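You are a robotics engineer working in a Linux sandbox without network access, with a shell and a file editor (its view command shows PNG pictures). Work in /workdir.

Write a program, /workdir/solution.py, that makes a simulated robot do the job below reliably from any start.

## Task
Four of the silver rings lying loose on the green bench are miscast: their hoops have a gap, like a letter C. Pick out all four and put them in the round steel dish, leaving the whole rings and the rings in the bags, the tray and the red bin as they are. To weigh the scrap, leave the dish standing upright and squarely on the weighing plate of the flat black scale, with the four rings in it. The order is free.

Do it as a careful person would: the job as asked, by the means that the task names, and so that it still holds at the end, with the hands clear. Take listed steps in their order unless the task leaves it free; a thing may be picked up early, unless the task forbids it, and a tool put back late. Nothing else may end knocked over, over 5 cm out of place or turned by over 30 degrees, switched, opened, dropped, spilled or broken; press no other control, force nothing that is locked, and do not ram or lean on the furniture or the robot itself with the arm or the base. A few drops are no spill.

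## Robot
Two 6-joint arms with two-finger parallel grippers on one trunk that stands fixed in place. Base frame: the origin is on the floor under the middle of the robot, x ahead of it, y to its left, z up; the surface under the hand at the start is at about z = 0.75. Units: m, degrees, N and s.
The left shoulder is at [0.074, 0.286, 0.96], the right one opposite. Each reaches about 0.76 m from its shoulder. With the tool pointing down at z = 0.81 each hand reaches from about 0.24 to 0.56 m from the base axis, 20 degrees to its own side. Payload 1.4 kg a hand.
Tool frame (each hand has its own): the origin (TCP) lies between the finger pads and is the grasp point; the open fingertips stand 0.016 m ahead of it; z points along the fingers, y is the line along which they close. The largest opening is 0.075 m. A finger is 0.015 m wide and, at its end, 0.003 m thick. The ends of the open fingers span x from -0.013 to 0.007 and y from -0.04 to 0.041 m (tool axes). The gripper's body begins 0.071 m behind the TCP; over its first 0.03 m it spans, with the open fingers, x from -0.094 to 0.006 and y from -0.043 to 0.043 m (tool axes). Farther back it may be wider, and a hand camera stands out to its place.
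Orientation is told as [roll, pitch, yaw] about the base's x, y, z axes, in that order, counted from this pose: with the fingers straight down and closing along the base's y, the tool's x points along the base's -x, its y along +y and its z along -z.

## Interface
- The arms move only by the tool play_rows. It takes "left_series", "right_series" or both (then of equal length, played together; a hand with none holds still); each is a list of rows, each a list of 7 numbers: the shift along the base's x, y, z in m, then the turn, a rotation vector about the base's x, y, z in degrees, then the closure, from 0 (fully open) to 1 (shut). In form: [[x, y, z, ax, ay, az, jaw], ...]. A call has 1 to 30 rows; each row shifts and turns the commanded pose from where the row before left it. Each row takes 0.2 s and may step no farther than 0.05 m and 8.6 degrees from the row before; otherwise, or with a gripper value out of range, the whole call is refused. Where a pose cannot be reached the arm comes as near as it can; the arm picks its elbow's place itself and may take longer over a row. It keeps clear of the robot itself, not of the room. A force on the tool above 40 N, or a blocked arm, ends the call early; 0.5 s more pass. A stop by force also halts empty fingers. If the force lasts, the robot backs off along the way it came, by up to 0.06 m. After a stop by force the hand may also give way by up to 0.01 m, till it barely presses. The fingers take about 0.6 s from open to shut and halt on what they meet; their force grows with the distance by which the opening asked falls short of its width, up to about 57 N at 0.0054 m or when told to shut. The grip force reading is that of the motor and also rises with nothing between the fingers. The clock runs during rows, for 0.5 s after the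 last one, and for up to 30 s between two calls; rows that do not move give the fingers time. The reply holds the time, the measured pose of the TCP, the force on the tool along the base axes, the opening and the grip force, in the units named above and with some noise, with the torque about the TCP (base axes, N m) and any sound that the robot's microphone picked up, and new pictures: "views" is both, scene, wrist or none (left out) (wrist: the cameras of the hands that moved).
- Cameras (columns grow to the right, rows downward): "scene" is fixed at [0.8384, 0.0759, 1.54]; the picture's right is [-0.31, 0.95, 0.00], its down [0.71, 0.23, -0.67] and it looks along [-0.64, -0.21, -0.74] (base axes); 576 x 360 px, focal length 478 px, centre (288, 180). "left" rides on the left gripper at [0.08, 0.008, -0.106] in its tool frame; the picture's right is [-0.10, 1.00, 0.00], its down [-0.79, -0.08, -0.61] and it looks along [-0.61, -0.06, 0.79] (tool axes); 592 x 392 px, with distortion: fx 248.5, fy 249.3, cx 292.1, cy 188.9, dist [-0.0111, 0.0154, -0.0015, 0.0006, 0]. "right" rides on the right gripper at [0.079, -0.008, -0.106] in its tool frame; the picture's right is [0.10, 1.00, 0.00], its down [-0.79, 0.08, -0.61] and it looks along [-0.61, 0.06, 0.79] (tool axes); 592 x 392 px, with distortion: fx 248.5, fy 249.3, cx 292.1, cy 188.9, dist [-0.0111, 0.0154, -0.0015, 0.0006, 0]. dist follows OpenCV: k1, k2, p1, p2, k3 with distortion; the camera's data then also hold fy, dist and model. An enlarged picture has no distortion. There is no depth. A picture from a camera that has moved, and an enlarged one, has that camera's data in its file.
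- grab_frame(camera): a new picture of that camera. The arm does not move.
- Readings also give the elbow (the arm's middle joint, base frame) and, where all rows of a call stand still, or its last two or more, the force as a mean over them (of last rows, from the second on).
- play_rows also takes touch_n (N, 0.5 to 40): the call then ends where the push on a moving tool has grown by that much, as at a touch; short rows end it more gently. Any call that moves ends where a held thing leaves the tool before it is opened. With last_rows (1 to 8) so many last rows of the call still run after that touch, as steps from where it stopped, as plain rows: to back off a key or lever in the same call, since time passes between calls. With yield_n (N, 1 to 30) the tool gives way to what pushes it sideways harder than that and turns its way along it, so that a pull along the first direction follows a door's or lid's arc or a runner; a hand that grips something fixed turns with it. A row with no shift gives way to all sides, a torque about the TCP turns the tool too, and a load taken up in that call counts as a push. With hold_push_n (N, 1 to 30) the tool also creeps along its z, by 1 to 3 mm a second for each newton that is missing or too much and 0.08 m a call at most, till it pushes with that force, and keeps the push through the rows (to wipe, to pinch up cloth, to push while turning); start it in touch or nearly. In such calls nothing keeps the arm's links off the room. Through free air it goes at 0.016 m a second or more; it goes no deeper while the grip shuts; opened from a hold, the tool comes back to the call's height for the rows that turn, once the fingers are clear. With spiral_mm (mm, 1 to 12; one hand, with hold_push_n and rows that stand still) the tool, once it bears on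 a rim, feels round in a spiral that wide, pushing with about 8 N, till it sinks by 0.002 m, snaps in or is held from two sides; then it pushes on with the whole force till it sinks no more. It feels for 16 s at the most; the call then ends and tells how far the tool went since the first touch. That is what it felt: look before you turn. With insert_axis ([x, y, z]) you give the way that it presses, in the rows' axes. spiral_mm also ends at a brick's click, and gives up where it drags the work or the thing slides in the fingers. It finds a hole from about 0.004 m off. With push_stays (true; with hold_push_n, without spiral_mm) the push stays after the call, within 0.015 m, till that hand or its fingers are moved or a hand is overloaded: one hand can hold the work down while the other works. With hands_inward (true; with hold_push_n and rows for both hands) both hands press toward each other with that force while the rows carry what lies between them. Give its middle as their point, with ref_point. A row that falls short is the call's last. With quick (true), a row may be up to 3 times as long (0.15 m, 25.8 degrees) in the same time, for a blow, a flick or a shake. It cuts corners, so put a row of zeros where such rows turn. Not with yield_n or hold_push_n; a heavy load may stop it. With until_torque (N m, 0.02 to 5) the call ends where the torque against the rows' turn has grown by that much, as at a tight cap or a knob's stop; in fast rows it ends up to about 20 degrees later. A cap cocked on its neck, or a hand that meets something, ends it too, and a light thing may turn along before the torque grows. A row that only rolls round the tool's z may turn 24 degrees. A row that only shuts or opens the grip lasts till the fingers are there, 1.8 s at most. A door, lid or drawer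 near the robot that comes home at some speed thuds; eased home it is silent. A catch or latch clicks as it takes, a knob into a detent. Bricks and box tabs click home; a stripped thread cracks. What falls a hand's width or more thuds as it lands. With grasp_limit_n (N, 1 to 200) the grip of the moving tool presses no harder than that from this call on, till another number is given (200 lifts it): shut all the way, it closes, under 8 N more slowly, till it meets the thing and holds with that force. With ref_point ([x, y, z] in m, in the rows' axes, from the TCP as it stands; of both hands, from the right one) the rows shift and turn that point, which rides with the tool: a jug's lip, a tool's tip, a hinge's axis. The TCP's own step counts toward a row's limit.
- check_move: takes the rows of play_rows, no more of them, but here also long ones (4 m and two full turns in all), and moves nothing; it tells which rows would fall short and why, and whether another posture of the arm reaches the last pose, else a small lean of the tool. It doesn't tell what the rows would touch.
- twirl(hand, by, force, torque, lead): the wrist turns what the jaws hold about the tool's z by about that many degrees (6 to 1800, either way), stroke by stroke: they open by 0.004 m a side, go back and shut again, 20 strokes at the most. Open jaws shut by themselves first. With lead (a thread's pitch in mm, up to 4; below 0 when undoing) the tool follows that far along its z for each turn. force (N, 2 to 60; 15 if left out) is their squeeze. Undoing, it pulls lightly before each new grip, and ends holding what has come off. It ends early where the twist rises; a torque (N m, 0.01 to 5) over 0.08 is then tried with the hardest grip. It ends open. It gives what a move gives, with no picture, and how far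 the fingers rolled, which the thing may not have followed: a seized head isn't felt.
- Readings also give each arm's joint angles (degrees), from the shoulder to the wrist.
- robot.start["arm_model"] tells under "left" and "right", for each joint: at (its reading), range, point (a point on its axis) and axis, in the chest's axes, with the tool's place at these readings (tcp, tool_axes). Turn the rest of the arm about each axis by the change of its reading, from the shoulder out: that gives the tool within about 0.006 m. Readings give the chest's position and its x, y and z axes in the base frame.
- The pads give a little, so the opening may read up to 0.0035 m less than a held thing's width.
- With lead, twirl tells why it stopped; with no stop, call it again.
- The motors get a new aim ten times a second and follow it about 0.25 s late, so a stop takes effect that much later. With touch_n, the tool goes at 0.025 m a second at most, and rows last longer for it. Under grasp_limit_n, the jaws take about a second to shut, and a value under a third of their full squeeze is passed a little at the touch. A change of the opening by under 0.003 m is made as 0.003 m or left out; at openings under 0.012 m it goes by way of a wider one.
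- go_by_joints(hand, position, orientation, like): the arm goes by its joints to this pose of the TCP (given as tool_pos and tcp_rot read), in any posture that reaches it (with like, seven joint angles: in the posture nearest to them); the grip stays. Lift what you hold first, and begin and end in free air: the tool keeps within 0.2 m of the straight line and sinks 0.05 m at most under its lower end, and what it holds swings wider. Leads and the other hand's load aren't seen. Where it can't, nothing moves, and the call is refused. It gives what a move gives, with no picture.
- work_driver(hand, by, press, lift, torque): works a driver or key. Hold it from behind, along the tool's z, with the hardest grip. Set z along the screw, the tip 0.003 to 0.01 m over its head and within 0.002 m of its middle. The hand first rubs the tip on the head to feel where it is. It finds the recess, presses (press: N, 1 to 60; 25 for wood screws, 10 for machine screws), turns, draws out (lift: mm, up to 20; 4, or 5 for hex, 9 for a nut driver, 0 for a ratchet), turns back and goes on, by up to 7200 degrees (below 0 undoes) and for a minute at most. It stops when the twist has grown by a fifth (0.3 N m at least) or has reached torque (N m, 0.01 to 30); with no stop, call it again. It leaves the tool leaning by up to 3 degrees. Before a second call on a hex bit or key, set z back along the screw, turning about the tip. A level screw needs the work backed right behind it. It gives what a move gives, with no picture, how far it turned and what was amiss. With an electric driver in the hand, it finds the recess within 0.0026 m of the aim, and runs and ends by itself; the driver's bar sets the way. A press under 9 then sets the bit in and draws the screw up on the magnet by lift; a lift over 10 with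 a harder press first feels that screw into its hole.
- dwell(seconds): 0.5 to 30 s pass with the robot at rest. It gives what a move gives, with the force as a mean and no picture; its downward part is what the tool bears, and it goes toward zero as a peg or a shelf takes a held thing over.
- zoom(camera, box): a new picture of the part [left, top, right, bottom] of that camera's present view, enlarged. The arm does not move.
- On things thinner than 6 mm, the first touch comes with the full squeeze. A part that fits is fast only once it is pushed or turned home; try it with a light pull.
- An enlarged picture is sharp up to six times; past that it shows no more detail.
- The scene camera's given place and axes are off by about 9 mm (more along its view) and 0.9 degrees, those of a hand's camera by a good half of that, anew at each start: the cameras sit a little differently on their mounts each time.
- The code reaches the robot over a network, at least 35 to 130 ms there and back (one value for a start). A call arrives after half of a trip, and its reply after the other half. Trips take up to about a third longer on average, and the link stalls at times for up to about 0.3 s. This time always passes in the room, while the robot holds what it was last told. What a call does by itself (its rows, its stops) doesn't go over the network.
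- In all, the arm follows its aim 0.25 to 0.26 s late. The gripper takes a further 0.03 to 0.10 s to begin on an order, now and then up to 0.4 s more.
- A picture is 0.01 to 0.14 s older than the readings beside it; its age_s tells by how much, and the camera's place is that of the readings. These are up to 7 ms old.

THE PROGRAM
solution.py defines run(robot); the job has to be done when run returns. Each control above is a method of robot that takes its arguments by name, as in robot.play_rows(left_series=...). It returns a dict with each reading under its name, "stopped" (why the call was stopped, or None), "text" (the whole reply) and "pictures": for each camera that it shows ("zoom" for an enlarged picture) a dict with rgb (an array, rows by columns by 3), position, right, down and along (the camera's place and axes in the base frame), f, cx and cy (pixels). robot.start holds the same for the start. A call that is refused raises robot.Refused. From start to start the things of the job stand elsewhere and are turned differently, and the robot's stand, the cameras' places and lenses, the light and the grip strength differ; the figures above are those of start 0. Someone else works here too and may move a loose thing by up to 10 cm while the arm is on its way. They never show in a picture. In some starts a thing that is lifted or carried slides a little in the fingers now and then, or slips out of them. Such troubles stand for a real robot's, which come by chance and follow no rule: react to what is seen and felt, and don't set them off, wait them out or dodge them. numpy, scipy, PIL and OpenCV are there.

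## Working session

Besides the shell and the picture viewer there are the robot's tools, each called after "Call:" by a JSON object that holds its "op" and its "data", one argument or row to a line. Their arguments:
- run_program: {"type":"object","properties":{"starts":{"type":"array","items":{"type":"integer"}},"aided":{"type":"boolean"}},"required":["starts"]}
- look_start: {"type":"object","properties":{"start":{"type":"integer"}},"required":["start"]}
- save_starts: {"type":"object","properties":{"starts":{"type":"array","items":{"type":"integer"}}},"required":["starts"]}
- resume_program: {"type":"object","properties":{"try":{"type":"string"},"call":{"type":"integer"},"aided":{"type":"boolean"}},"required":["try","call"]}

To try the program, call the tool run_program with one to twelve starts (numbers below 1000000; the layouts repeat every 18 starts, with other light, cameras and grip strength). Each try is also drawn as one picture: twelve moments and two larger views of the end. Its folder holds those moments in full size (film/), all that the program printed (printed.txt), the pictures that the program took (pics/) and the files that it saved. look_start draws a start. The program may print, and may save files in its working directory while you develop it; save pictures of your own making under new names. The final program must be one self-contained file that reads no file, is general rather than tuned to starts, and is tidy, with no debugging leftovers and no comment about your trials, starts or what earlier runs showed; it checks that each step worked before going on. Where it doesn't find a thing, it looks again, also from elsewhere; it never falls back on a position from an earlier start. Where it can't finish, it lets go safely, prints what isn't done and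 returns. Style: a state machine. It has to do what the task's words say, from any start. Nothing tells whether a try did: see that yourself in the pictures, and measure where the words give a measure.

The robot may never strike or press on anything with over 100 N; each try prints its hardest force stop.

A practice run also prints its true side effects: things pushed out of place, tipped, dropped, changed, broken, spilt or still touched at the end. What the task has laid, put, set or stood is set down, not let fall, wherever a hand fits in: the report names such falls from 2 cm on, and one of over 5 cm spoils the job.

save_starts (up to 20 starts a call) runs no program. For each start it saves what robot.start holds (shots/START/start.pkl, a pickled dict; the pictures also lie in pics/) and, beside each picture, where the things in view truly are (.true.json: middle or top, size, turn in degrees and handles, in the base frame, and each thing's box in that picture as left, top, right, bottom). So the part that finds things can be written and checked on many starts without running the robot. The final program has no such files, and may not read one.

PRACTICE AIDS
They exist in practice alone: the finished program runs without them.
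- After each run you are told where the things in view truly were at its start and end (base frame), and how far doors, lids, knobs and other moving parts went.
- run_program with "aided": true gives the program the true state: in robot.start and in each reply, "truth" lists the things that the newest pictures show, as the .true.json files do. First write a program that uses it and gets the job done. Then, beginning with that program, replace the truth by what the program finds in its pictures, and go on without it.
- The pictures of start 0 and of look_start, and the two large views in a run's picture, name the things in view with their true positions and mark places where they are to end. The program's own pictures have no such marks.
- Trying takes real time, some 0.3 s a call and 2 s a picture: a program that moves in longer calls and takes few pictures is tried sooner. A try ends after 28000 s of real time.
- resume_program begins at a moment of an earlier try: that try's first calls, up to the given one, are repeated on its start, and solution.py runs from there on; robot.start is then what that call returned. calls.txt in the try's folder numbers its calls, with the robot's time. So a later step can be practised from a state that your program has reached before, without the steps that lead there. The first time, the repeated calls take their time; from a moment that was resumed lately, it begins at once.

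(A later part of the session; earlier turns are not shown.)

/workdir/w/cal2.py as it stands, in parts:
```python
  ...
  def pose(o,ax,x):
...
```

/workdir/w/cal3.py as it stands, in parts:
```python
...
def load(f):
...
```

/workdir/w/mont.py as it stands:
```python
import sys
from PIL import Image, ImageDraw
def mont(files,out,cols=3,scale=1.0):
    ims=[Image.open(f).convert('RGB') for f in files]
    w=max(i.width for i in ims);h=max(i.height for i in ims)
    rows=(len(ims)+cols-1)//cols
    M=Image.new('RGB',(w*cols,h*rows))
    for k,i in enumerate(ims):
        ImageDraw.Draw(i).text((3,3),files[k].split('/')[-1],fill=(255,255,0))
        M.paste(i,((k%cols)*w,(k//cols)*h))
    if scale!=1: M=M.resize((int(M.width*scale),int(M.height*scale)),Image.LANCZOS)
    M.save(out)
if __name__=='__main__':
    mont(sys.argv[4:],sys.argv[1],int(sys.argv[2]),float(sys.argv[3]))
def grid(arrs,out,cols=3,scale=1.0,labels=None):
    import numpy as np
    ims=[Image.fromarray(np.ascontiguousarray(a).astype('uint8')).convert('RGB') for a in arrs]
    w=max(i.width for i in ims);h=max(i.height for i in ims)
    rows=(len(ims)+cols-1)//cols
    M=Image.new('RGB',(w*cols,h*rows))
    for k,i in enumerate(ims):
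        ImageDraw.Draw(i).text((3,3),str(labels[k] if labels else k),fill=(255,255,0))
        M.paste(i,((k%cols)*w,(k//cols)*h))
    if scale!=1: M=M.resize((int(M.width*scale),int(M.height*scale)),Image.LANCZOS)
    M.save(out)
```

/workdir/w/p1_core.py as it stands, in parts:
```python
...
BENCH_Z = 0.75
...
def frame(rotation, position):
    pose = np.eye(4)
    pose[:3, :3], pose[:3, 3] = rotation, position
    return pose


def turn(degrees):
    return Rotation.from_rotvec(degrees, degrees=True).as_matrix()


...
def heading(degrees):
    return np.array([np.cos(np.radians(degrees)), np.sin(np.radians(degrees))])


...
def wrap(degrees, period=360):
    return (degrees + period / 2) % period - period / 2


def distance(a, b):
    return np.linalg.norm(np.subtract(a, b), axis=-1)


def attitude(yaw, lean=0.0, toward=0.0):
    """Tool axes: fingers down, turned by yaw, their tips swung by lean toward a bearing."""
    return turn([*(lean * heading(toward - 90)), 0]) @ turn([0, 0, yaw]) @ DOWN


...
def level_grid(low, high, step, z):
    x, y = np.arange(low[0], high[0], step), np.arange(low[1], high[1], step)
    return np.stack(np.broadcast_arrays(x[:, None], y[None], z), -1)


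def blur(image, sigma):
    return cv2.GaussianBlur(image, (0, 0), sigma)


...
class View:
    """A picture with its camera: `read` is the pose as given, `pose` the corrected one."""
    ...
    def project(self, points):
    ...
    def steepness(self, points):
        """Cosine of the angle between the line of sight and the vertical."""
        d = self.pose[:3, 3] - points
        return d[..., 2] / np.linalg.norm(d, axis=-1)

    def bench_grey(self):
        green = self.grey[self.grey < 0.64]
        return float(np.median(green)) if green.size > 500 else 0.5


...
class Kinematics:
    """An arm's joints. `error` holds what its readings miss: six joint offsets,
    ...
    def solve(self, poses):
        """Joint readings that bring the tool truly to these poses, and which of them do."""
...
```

View /workdir/w/a.png

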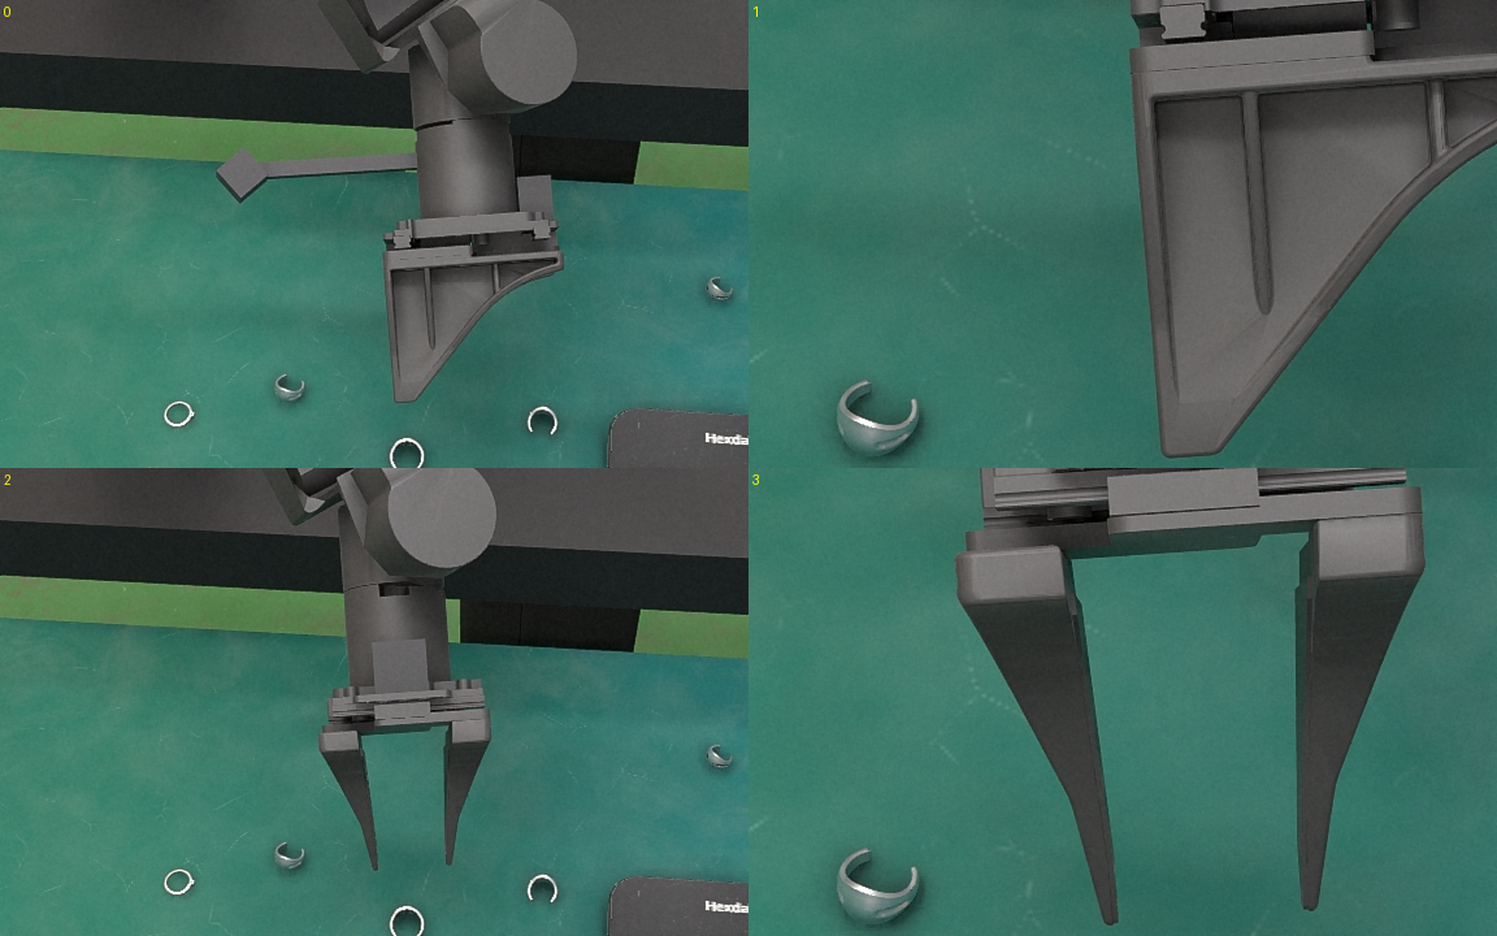

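View /workdir/start0/pics/000_scene.png

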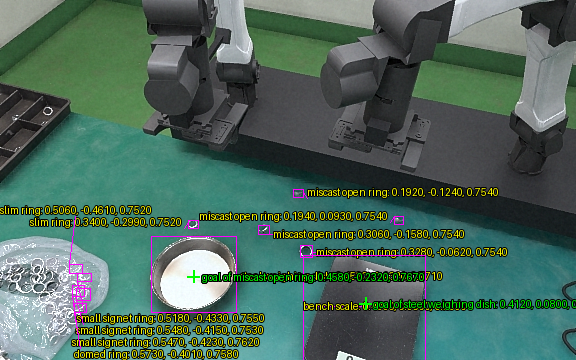

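```bash
cd /workdir; cat w/tips.py; cat > w/t2.py <<'E'
import pickle,sys,numpy as np,glob,json
exec(open('w/p1_core.py').read())
s=pickle.load(open('shots/0/start.pkl','rb'))
K={n:Kinematics(s['arm_model'][n],frame(np.transpose(s['chest axes']),s['chest position'])) for n in ('left','right')}
print(K['right'].low,K['right'].high)
for lean in (0,10,15,20,25):
  for roll in (-90,-60,-30,0,30,60,90):
    out=[]
    for z in (0.766,0.80,0.83):
        d=np.arange(.4,.7,.005)
        P=np.array([frame(attitude(45+roll,lean,45),[*(K['right'].shoulder+r*heading(45)),z]) for r in d])
        q,ok=K['right'].solve(P)
        out.append((round(d[ok].max(),3),q[ok][-1].round().tolist()[1:5]))
    if roll in(0,60,90): print(lean,roll,out)
E
python3 w/t2.py
```

```text
import pickle,glob
from p1_core import *
from mont import grid
np.set_printoptions(precision=1,suppress=True,linewidth=200)
A=[]
for i in range(0,18,2):
    s=pickle.load(open(f'../shots/{i}/start.pkl','rb'))
    for h in ('left','right'):
        A.append(cv2.resize(s['pictures'][h]['rgb'][135:205,200:390],None,fx=3,fy=3,interpolation=cv2.INTER_CUBIC))
grid(A,'a.png',3)
[-145.  -85.   36.  -85.    5. -115.] [170. 115. 172.  85. 175. 115.]
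0 0 [(np.float64(0.48), [74.0, 36.0, 70.0, 90.0]), (np.float64(0.475), [69.0, 37.0, 73.0, 90.0]), (np.float64(0.47), [66.0, 36.0, 77.0, 90.0])]
0 60 [(np.float64(0.5), [73.0, 37.0, 70.0, 90.0]), (np.float64(0.495), [69.0, 38.0, 73.0, 90.0]), (np.float64(0.49), [66.0, 37.0, 77.0, 90.0])]
0 90 [(np.float64(0.52), [72.0, 39.0, 69.0, 90.0]), (np.float64(0.515), [68.0, 39.0, 72.0, 90.0]), (np.float64(0.51), [65.0, 39.0, 76.0, 90.0])]
10 0 [(np.float64(0.52), [72.0, 39.0, 59.0, 90.0]), (np.float64(0.515), [68.0, 39.0, 63.0, 90.0]), (np.float64(0.51), [65.0, 38.0, 67.0, 90.0])]
10 60 [(np.float64(0.54), [72.0, 39.0, 59.0, 91.0]), (np.float64(0.535), [68.0, 40.0, 62.0, 91.0]), (np.float64(0.53), [65.0, 39.0, 66.0, 91.0])]
10 90 [(np.float64(0.56), [72.0, 41.0, 57.0, 91.0]), (np.float64(0.56), [70.0, 37.0, 63.0, 91.0]), (np.float64(0.555), [67.0, 36.0, 67.0, 91.0])]
15 0 [(np.float64(0.54), [72.0, 40.0, 54.0, 90.0]), (np.float64(0.535), [67.0, 40.0, 57.0, 90.0]), (np.float64(0.53), [64.0, 39.0, 61.0, 90.0])]
15 60 [(np.float64(0.56), [72.0, 40.0, 53.0, 91.0]), (np.float64(0.56), [70.0, 36.0, 59.0, 91.0]), (np.float64(0.55), [65.0, 40.0, 60.0, 91.0])]
15 90 [(np.float64(0.585), [75.0, 36.0, 54.0, 91.0]), (np.float64(0.58), [70.0, 38.0, 57.0, 91.0]), (np.float64(0.575), [67.0, 38.0, 61.0, 91.0])]
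20 0 [(np.float64(0.565), [74.0, 36.0, 50.0, 90.0]), (np.float64(0.56), [69.0, 37.0, 54.0, 90.0]), (np.float64(0.555), [66.0, 36.0, 58.0, 90.0])]
20 60 [(np.float64(0.585), [75.0, 36.0, 49.0, 91.0]), (np.float64(0.58), [70.0, 37.0, 53.0, 91.0]), (np.float64(0.575), [67.0, 37.0, 56.0, 91.0])]
20 90 [(np.float64(0.605), [75.0, 37.0, 48.0, 92.0]), (np.float64(0.6), [70.0, 39.0, 51.0, 92.0]), (np.float64(0.595), [67.0, 39.0, 54.0, 92.0])]
25 0 [(np.float64(0.585), [74.0, 38.0, 44.0, 90.0]), (np.float64(0.58), [69.0, 39.0, 47.0, 90.0]), (np.float64(0.575), [66.0, 38.0, 51.0, 90.0])]
25 60 [(np.float64(0.605), [75.0, 37.0, 43.0, 92.0]), (np.float64(0.6), [70.0, 38.0, 46.0, 92.0]), (np.float64(0.595), [67.0, 38.0, 50.0, 92.0])]
25 90 [(np.float64(0.625), [76.0, 37.0, 42.0, 92.0]), (np.float64(0.62), [71.0, 39.0, 45.0, 92.0]), (np.float64(0.615), [67.0, 40.0, 48.0, 92.0])]
```

```bash
cd /workdir/w; cat > t3.py <<'E'
import pickle,glob
from p1_core import *
from mont import grid
np.set_printoptions(precision=1,suppress=True,linewidth=200)
A=[];L=[]
for st in (0,1,5,7,12):
    log=pickle.load(open(f'../runs/004_start{st}/log.pkl','rb'))
    looks=[e for e in log if e['kind']=='look']
    for grp in (looks[:5],looks[5:]):
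        G=np.min([View(e['pic']).grey for e in grp],0)
        A.append(cv2.resize(np.clip((G[135:205,230:360]-.4)*425,0,255),None,fx=4,fy=4,interpolation=cv2.INTER_NEAREST));L.append(st)
        A.append(cv2.resize(grp[2]['pic']['rgb'][135:205,230:360],None,fx=4,fy=4,interpolation=cv2.INTER_NEAREST));L.append(st)
    p=looks[0]['pic'];print({k:p[k] for k in ('f','cx','cy','fy','dist')})
    s=log[[e['kind'] for e in log].index('scene')]['start']
    print([k for k in s if k not in('truth','text','arm_model')][:0], np.round(log[-1]['error'][6:12]*[1e3,1e3,1e3,1,1,1],1))
grid(A,'a.png',4,.9,L)
E
python3 t3.py
```

```text
{'f': 248.5, 'cx': 292.1, 'cy': 188.9, 'fy': 249.3, 'dist': array([-0.,  0., -0.,  0.,  0.])}
[] [-0.1  3.2 -2.6  0.2 -0.1 -0.2]
{'f': 248.5, 'cx': 292.1, 'cy': 188.9, 'fy': 249.3, 'dist': array([-0.,  0., -0.,  0.,  0.])}
[] [ 0.8  3.1 -6.6 -0.4 -0.4 -0.2]
{'f': 248.5, 'cx': 292.1, 'cy': 188.9, 'fy': 249.3, 'dist': array([-0.,  0., -0.,  0.,  0.])}
[] [-0.3  7.3 -9.1 -0.3  0.3  0.2]
{'f': 248.5, 'cx': 292.1, 'cy': 188.9, 'fy': 249.3, 'dist': array([-0.,  0., -0.,  0.,  0.])}
[] [  5.    2.5 -17.1   0.2   0.3   0.1]
{'f': 248.5, 'cx': 292.1, 'cy': 188.9, 'fy': 249.3, 'dist': array([-0.,  0., -0.,  0.,  0.])}
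[] [-0.5  6.4  3.   0.4  0.1  0. ]
```

View /workdir/w/a.png

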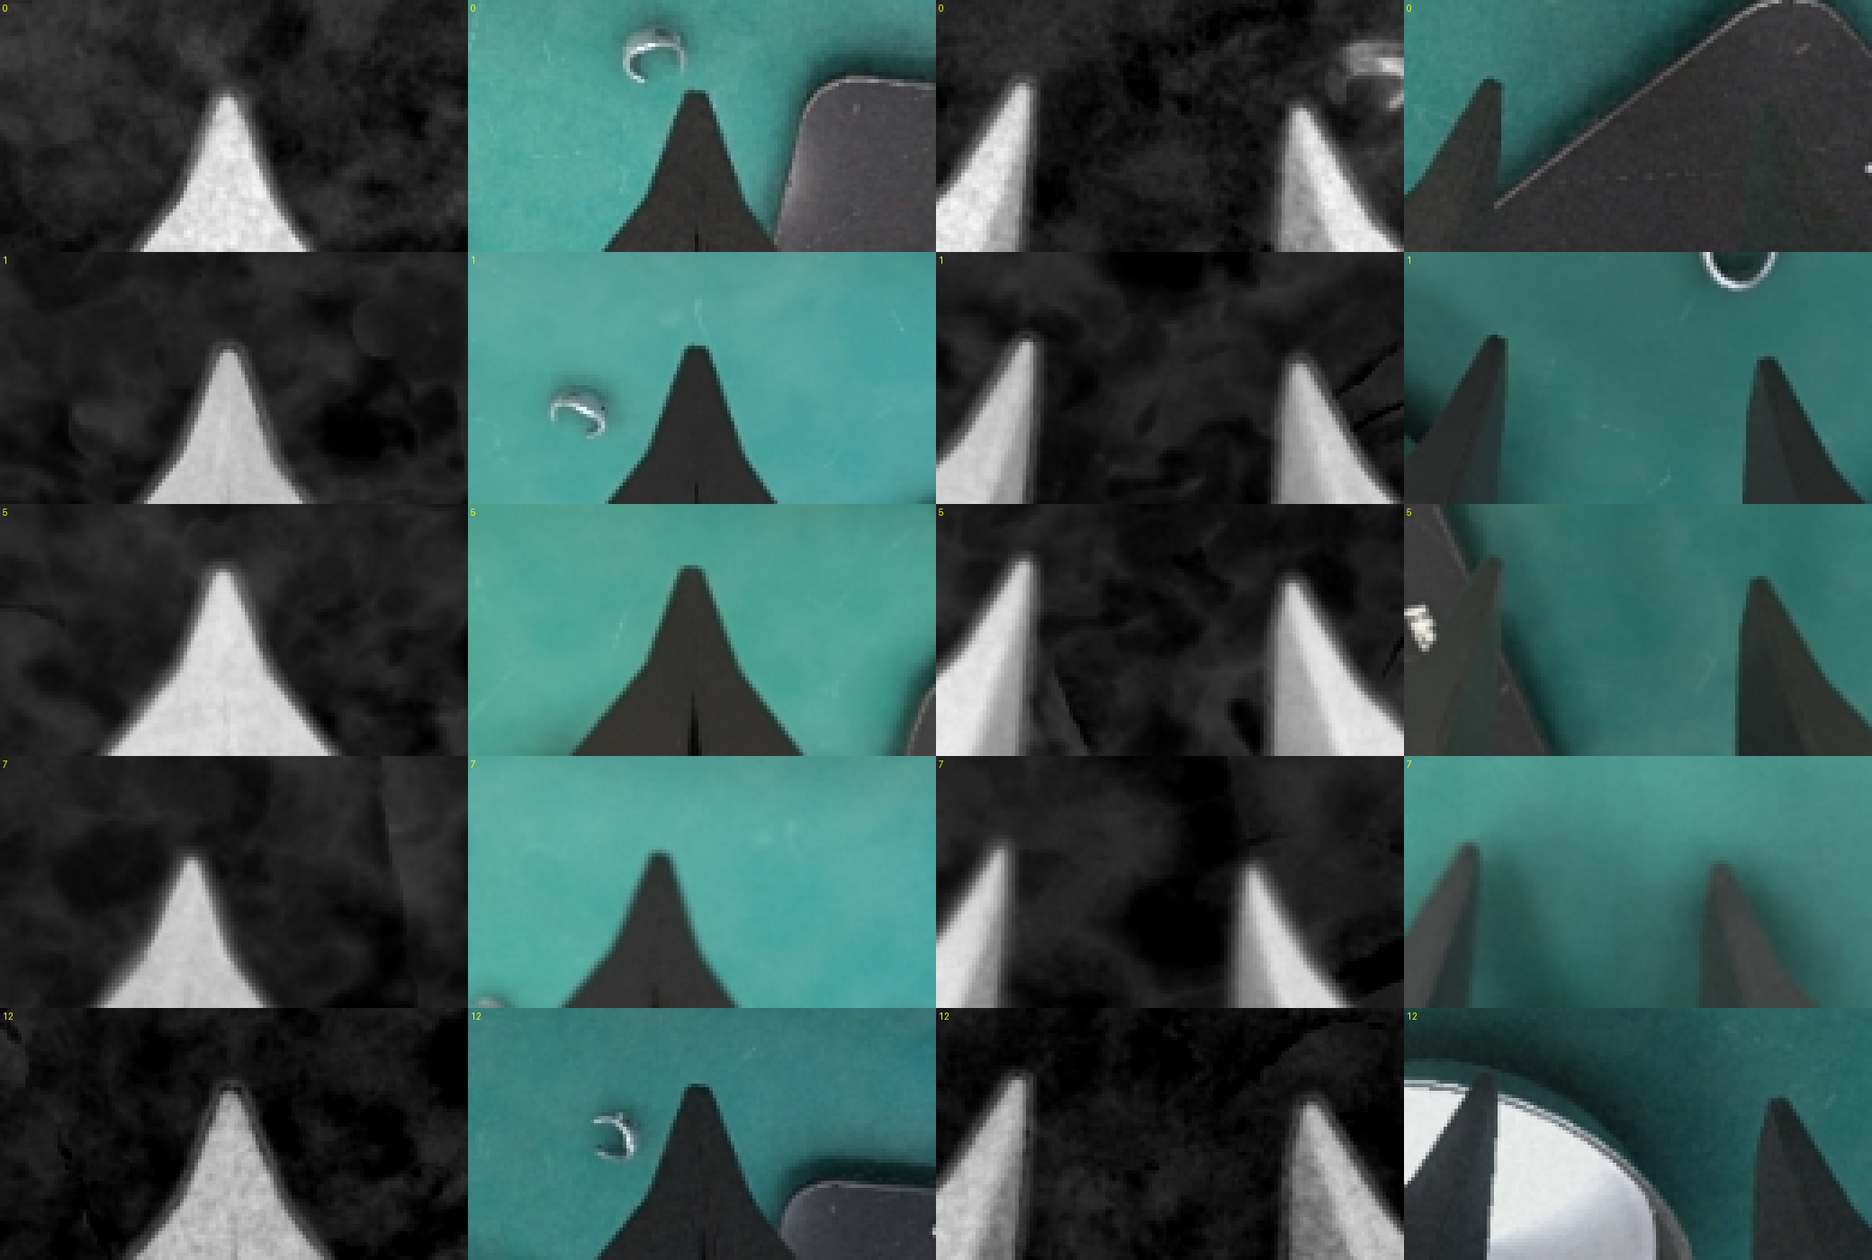

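```bash
cd /workdir/w; cat > t4.py <<'E'
import pickle,glob
from p1_core import *
from mont import grid
A=[];L=[]
for st in (0,1,5,7,12):
    log=pickle.load(open(f'../runs/004_start{st}/log.pkl','rb'))
    for e in log:
        if e['kind']=='zoom' and e['thing']!='dish':
            v=View(e['pic']);v.pose=e['pose'];c=np.array(e['thing']['centre'])
            u=v.project(c);w=int(.021*v.focal[0]/distance(c,v.pose[:3,3]))
            M=np.array([[70/w,0,70-u[0]*70/w],[0,70/w,70-u[1]*70/w]])
            a=cv2.warpAffine(v.rgb,M,(140,140),flags=cv2.INTER_AREA);g=cv2.warpAffine(v.grey,M,(140,140))
            A.append(np.concatenate([a,np.repeat(np.clip((g-.4)*425,0,255)[...,None],3,2)],1));L.append('%d %s %d'%(st,e['thing']['name'][:4],np.degrees(np.arccos(v.steepness(c)))))
grid(A,'a.png',6,1,L)
E
python3 t4.py
```

```text
(no output)
```

View /workdir/w/a.png

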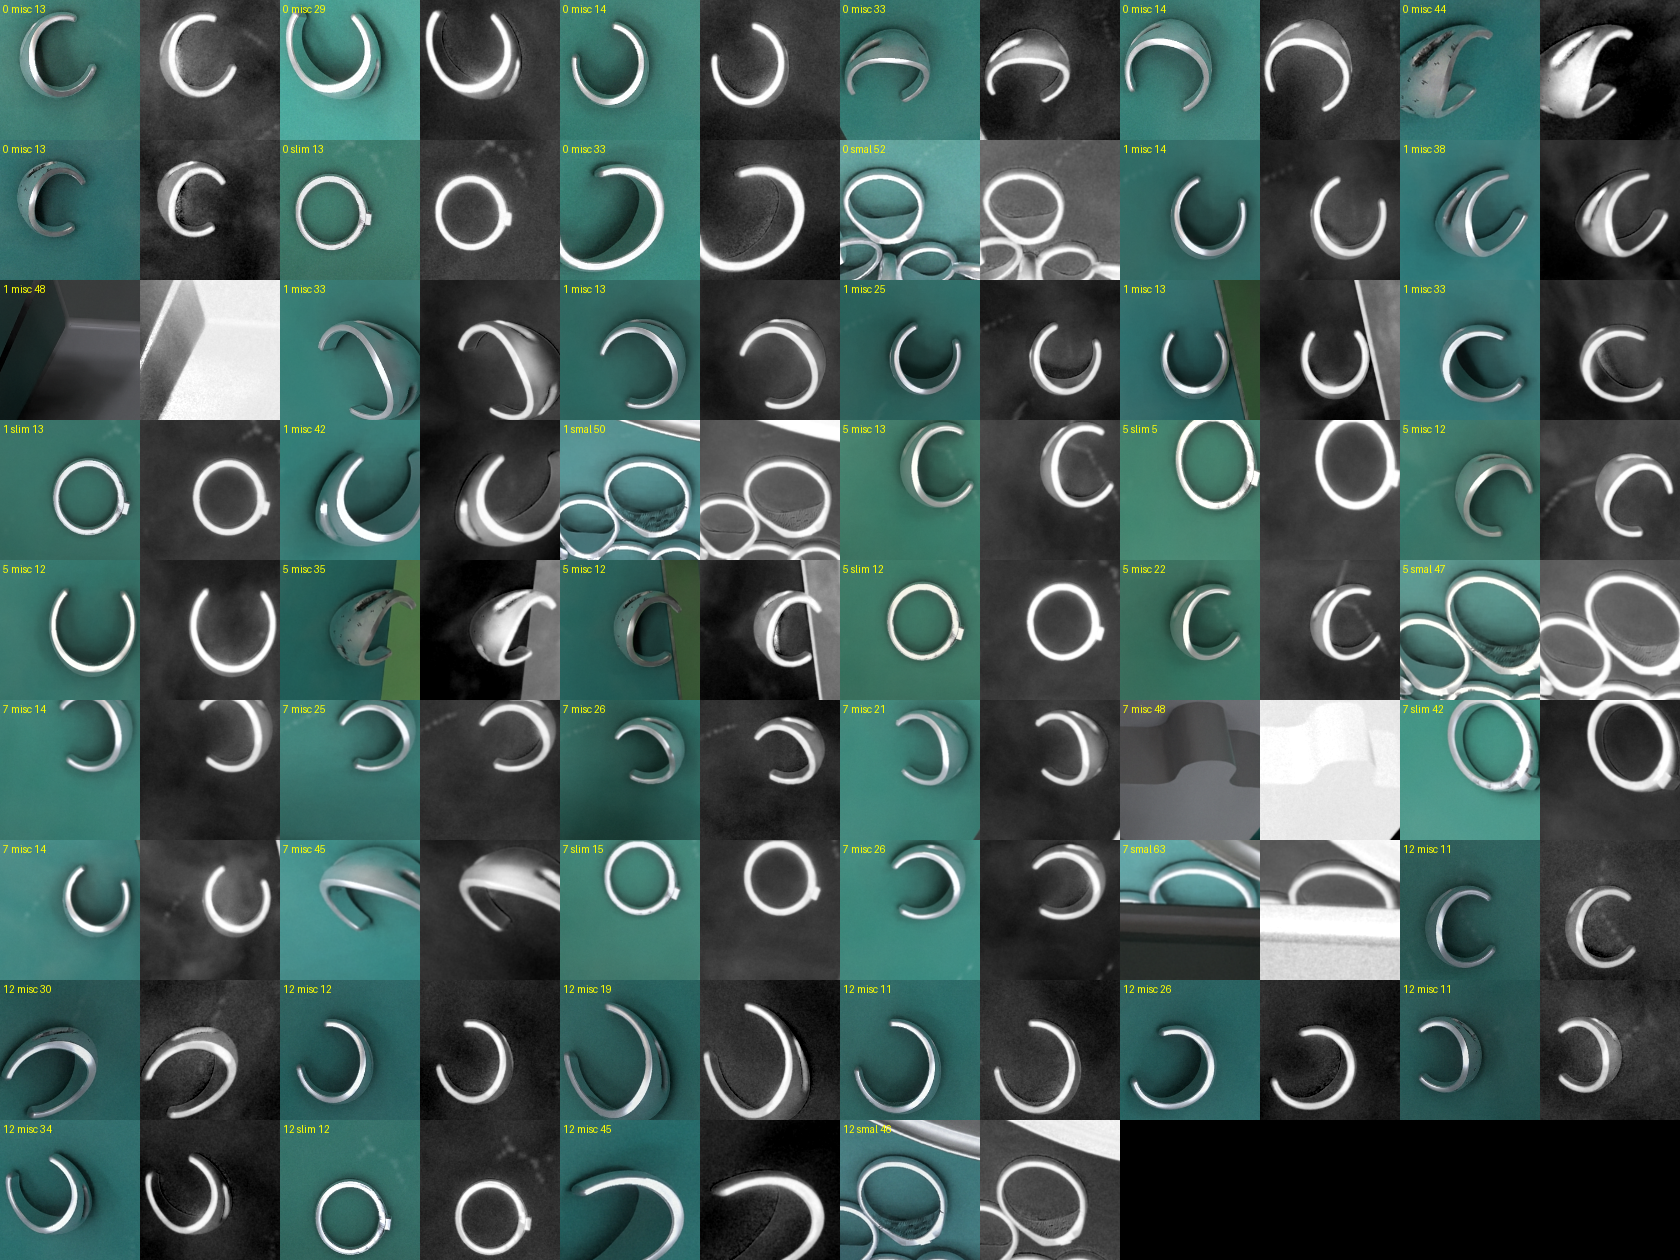

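```bash
cd /workdir/w; cat > t5.py <<'E'
import pickle,glob,time
from p1_core import *
from mont import grid
from scipy.optimize import minimize
from scipy.ndimage import map_coordinates
SH=np.array([0.0018,0.0065,1.5,14,0.004,137])
def edge(x,ang,S):
    a=np.radians(ang);half=S[0]+(S[1]-S[0])*((1+np.cos(a))/2)**S[2]
    P=np.stack([x[3]*np.cos(a),x[3]*np.sin(a),half],-1)
    return P@(turn([0,0,x[2]])@turn([0,-S[3],0])).T+[x[0],x[1],BENCH_Z+S[4]]
D=[]
for st in (0,1,5,7,12):
    log=pickle.load(open(f'../runs/004_start{st}/log.pkl','rb'))
    for e in log:
        if e['kind']=='zoom' and e['thing']!='dish' and e['thing']['name'].startswith('misc'):
            v=View(e['pic']);v.pose=e['pose'];c=np.array(e['thing']['centre'])
            if v.steepness(c)<.69 or np.median(v.grey)>.7: continue
            sc=v.focal[0]/((c-v.pose[:3,3])@v.pose[:3,2])
            m=np.clip((v.grey-v.bench_grey())/.4,0,1)
            D.append(dict(v=v,c=c,t=e['thing'],st=st,r0=blur(m,.0007*sc)-blur(m,.0025*sc),r1=blur(m,.0004*sc)-blur(m,.0015*sc)))
def samp(v,im,P):
    u=v.project(P);return map_coordinates(im,[u[...,1],u[...,0]],order=1)
def score(d,x,S):
    return samp(d['v'],d['r1'],edge(x,np.linspace(-S[5],S[5],50),S)).mean()-.3*samp(d['v'],d['r1'],edge(x,np.r_[np.linspace(S[5]+4,S[5]+20,5),-np.linspace(S[5]+4,S[5]+20,5)],S)).mean()
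for d in D:
    v,c=d['v'],d['c'];G=level_grid((-.013,-.013),(.0135,.0135),.001,0).reshape(-1,3);off=v.project(c+G)-v.project(c);best=(-9,)
    for yaw in range(0,360,15):
        for r in (.007,.008,.009,.010):
            u=(v.project(edge([*c[:2],yaw,r],np.linspace(-135,135,28),SH))[None]+off[:,None]).astype(np.float32)
            s=cv2.remap(d['r0'],u,None,cv2.INTER_LINEAR).mean(1);k=s.argmax()
            if s[k]>best[0]: best=(s[k],np.array([*(c+G[k])[:2],yaw,r]))
    d['x']=best[1]
U=np.array([.001,.001,10,.0005])
for it in range(8):
    for d in D:
        o=minimize(lambda y:-score(d,d['x']+y*U,SH),np.zeros(4),method='Nelder-Mead',options=dict(initial_simplex=np.r_[np.zeros((1,4)),np.eye(4)],xatol=.02,fatol=1e-4));d['x']=d['x']+o.x*U;d['s']=-o.fun
    V=np.array([.0005,.001,.3,3,0,3])
    o=minimize(lambda y:-np.mean([score(d,d['x'],SH+y*V) for d in D]),np.zeros(6),method='Nelder-Mead',options=dict(initial_simplex=np.r_[np.zeros((1,6)),np.eye(6)],xatol=.03,fatol=1e-4,maxfev=200));SH=SH+o.x*V
    print(SH.round(4),o.fun)
A=[]
for d in D:
    v=d['v'];x=d['x'];print(d['st'],d['t']['size'][1],'r %.1f'%(x[3]*1e3),'d',((x[:2]-d['c'][:2])*1e3).round(1),'yaw %.0f'%wrap(x[2]-d['t']['yaw']),'s %.2f'%d['s'],'ang %.0f'%np.degrees(np.arccos(v.steepness(d['c']))))
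    im=v.rgb.astype(np.uint8).copy();u=v.project(edge(x,np.linspace(-SH[5],SH[5],30),SH))
    for p in u: cv2.circle(im,tuple(int(round(a)) for a in p),2,(255,0,0),-1)
    m=u.mean(0);A.append(cv2.getRectSubPix(im,(280,280),tuple(float(a) for a in m)))
grid(A,'a.png',8,.75)
E
time python3 t5.py
```

```text
[2.500000e-03 7.100000e-03 2.771200e+00 1.365680e+01 4.000000e-03
 1.365788e+02] -0.40314048528671265
[2.600000e-03 7.300000e-03 3.202700e+00 1.347530e+01 4.000000e-03
 1.365538e+02] -0.40671592950820923
[2.600000e-03 7.400000e-03 3.270900e+00 1.336040e+01 4.000000e-03
 1.365684e+02] -0.4069528877735138
[2.600000e-03 7.500000e-03 3.290900e+00 1.328800e+01 4.000000e-03
 1.365664e+02] -0.40700748562812805
[2.600000e-03 7.500000e-03 3.288300e+00 1.323230e+01 4.000000e-03
 1.365677e+02] -0.40703117847442627
[2.600000e-03 7.500000e-03 3.291200e+00 1.315680e+01 4.000000e-03
 1.365679e+02] -0.40705403685569763
[2.600000e-03 7.500000e-03 3.288600e+00 1.310280e+01 4.000000e-03
 1.365841e+02] -0.4070662260055542
[2.60000e-03 7.50000e-03 3.29070e+00 1.30690e+01 4.00000e-03 1.36571e+02] -0.40707454085350037
0 0.02 r 8.6 d [ 1.9 -3.8] yaw 27 s 0.31 ang 14
0 0.02 r 9.1 d [ 0.4 -5.6] yaw -2 s 0.45 ang 29
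0 0.02 r 9.2 d [ 1.9 -5.7] yaw -1 s 0.44 ang 14
0 0.023 r 10.8 d [ 4.4 -5.2] yaw -0 s 0.39 ang 33
0 0.023 r 10.8 d [ 4.4 -4.2] yaw -1 s 0.40 ang 14
0 0.018 r 8.2 d [ 3.7 -3.7] yaw -1 s 0.35 ang 44
0 0.018 r 8.1 d [ 3.2 -3.6] yaw 1 s 0.42 ang 14
0 0.02 r 9.2 d [ 2.1 -5.9] yaw -0 s 0.41 ang 33
1 0.02 r 9.2 d [-2.3  4.6] yaw 1 s 0.40 ang 14
1 0.02 r 9.1 d [-2.4  3.2] yaw 1 s 0.40 ang 38
1 0.023 r 10.7 d [0.5 5.9] yaw 0 s 0.43 ang 34
1 0.023 r 10.7 d [1.4 4.5] yaw -0 s 0.43 ang 14
1 0.02 r 9.2 d [-1.7  4.3] yaw 1 s 0.41 ang 25
1 0.018 r 8.2 d [-0.7  1.9] yaw -0 s 0.44 ang 14
1 0.02 r 9.1 d [-2.8  4.1] yaw 2 s 0.43 ang 34
1 0.02 r 9.1 d [-1.4  4.4] yaw 2 s 0.37 ang 42
5 0.02 r 9.1 d [-8.6  6. ] yaw 1 s 0.41 ang 13
5 0.02 r 9.1 d [-6.2  3.2] yaw 1 s 0.42 ang 12
5 0.023 r 10.7 d [-6.1  0.2] yaw 1 s 0.40 ang 13
5 0.018 r 8.0 d [-6.   0.7] yaw 2 s 0.27 ang 35
5 0.018 r 8.1 d [-5.7  0.7] yaw 2 s 0.32 ang 13
5 0.02 r 9.1 d [-3.9  4.5] yaw 2 s 0.43 ang 22
7 0.02 r 9.1 d [-11.6  -0.3] yaw 0 s 0.38 ang 15
7 0.02 r 9.1 d [-11.4  -1. ] yaw -1 s 0.39 ang 25
7 0.02 r 9.1 d [-8.2 -0.2] yaw -0 s 0.42 ang 26
7 0.02 r 9.2 d [-8.3  0.3] yaw 0 s 0.40 ang 22
7 0.018 r 8.2 d [-8.1 -1.5] yaw 1 s 0.37 ang 15
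7 0.023 r 10.7 d [-9.7  0.9] yaw -0 s 0.36 ang 45
7 0.02 r 9.1 d [-8.6 -0.9] yaw -1 s 0.40 ang 26
12 0.02 r 9.1 d [4.3 0.8] yaw 1 s 0.42 ang 11
12 0.018 r 8.1 d [ 6.6 -1.8] yaw -2 s 0.43 ang 30
12 0.02 r 9.1 d [ 5.2 -1.7] yaw -1 s 0.46 ang 12
12 0.023 r 10.6 d [ 4.6 -1.2] yaw -0 s 0.45 ang 20
12 0.023 r 10.6 d [ 5.4 -1.4] yaw 0 s 0.45 ang 12
12 0.02 r 9.1 d [ 5.8 -2. ] yaw -0 s 0.46 ang 26
12 0.018 r 8.1 d [ 7.4 -0.9] yaw -1 s 0.43 ang 12
12 0.02 r 9.1 d [ 5.3 -1.8] yaw -2 s 0.46 ang 34
12 0.02 r 9.0 d [ 6.9 -2.1] yaw -1 s 0.43 ang 46
real	0m32.118s
user	0m30.466s
sys	0m1.703s
```

View /workdir/w/a.png

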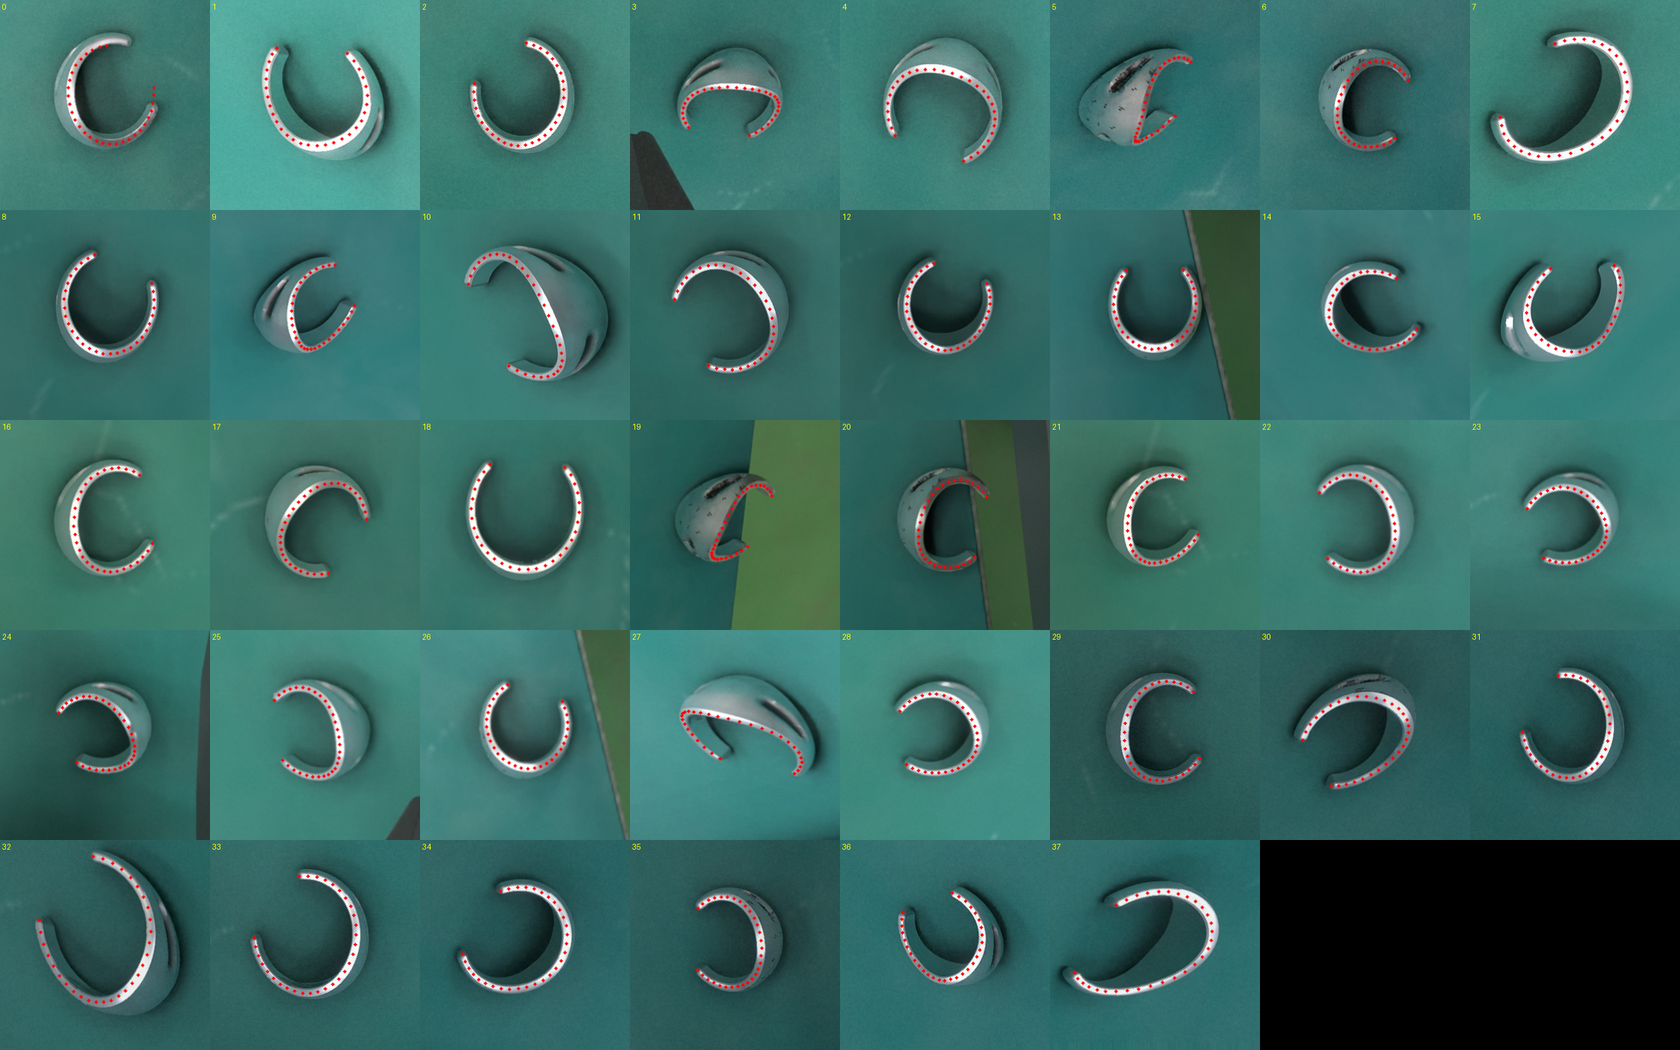

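```bash
cd /workdir/w; cat > t6.py <<'E'
import pickle,glob
from p1_core import *
from mont import grid
A=[];L=[]
for st in (0,5,12):
    log=pickle.load(open(f'../runs/004_start{st}/log.pkl','rb'))
    E=[e for e in log if e['kind']=='look'][3:4]+[e for e in log if e['kind']=='dishlook']
    for e in E: A.append(e['pic']['rgb']);L.append(st)
grid(A,'a.png',3,1,L)
E
python3 t6.py; cat vis.py | head -60
```

```text
import numpy as np, cv2
from scipy.optimize import least_squares
from scipy.spatial.transform import Rotation as Rot
from scipy import ndimage
BENCH_Z=0.75
RIM_R=0.076; RIM_Z=0.792
SC=np.array([0.108,0.0835]); SC_R=0.019; SC_Z=0.768; SC_Z0=0.756
def greyness(rgb,s=0.6):
    im=cv2.GaussianBlur(rgb.astype(np.float32),(0,0),s)
    return (im[...,0]+4)/(np.maximum(im[...,1],im[...,2])+4)
class View:
    def __init__(s,p):
        s.rgb=p['rgb'];s.pos=np.array(p['position'],float)
        s.R=Rot.from_matrix(np.stack([p['right'],p['down'],p['along']],1)).as_matrix()
        s.K=np.array([[p['f'],0,p['cx']-.5],[0,p.get('fy',p['f']),p['cy']-.5],[0,0,1]])
        s.dist=np.array(p.get('dist',np.zeros(5)),float)
        s.g=greyness(s.rgb)
    def project(s,X):
        X=np.asarray(X,float);d=(X-s.pos)@s.R
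        z=np.maximum(d[...,2],1e-3);x=d[...,0]/z;y=d[...,1]/z
        k1,k2,p1,p2,k3=s.dist;r=np.minimum(x*x+y*y,4);q=1+r*(k1+r*(k2+r*k3))
        return np.stack([(x*q+2*p1*x*y+p2*(r+2*x*x))*s.K[0,0]+s.K[0,2],(y*q+p1*(r+2*y*y)+2*p2*x*y)*s.K[1,1]+s.K[1,2]],-1)
    def rays(s,uv):
        n=cv2.undistortPoints(np.asarray(uv,float).reshape(-1,1,2),s.K,s.dist)[:,0]
        return np.c_[n,np.ones(len(n))]
    def ground(s,uv,z): return hit(s.pos,s.R,s.rays(uv),z)
    def sample(s,im,uv,fill=np.nan):
        return cv2.remap(im,uv[...,0].astype('f4'),uv[...,1].astype('f4'),cv2.INTER_LINEAR,borderMode=cv2.BORDER_CONSTANT,borderValue=(fill,)*3)
def hit(pos,R,rays,z):
    d=rays@R.T
    return pos[:2]+d[:,:2]*((z-pos[2])/np.minimum(d[:,2],-1e-3))[:,None]
def rot2(a): return np.array([[np.cos(a),-np.sin(a)],[np.sin(a),np.cos(a)]])
def scale_sdf(P,pose,SC=SC,r=SC_R):
    q=np.abs((P-pose[:2])@rot2(pose[2]))-SC+r
    return np.linalg.norm(np.maximum(q,0),axis=-1)+np.minimum(q.max(-1),0)-r
def contour_px(v,lo=None):
    g=v.g
    bench=np.median(g[g<0.62]); top=np.median(g[g>0.75])
    t=(bench+top)/2
    cs,_=cv2.findContours((g>t).astype('u1'),cv2.RETR_LIST,cv2.CHAIN_APPROX_NONE)
    P=np.concatenate([c[:,0] for c in cs if len(c)>60]).astype(float)
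    h,w=g.shape
    P=P[(P[:,0]>2)&(P[:,0]<w-3)&(P[:,1]>2)&(P[:,1]<h-3)]
    gx=cv2.Sobel(g,cv2.CV_32F,1,0)/8;gy=cv2.Sobel(g,cv2.CV_32F,0,1)/8
    i=P.astype(int);G=np.c_[gx[i[:,1],i[:,0]],gy[i[:,1],i[:,0]]]
    n2=(G**2).sum(1)+1e-6
    step=np.clip((t-g[i[:,1],i[:,0]])/np.sqrt(n2),-1,1)
    N=G/np.sqrt(n2)[:,None]
    return P+N*step[:,None],N
def ring_blobs(v,res=0.0007,box=(0.1,0.62,-0.45,0.35)):
    xs=np.arange(box[0],box[1],res);ys=np.arange(box[2],box[3],res)
    X=np.stack(np.broadcast_arrays(xs[:,None],ys[None],0.756),-1)
    g=v.sample(v.g,v.project(X),1.0)
    small=cv2.resize(np.clip(g*200,0,255).astype('u1'),None,fx=.25,fy=.25,interpolation=cv2.INTER_AREA)
    bg=cv2.resize(cv2.medianBlur(small,21),g.shape[::-1])/200
    bg=np.minimum(bg,0.6)
    m=(g-bg>0.11).astype('u1')
    m=cv2.morphologyEx(m,cv2.MORPH_CLOSE,np.ones((7,7)))
    out=[]
    for c in cv2.findContours(m,cv2.RETR_LIST,cv2.CHAIN_APPROX_NONE)[0]:
```

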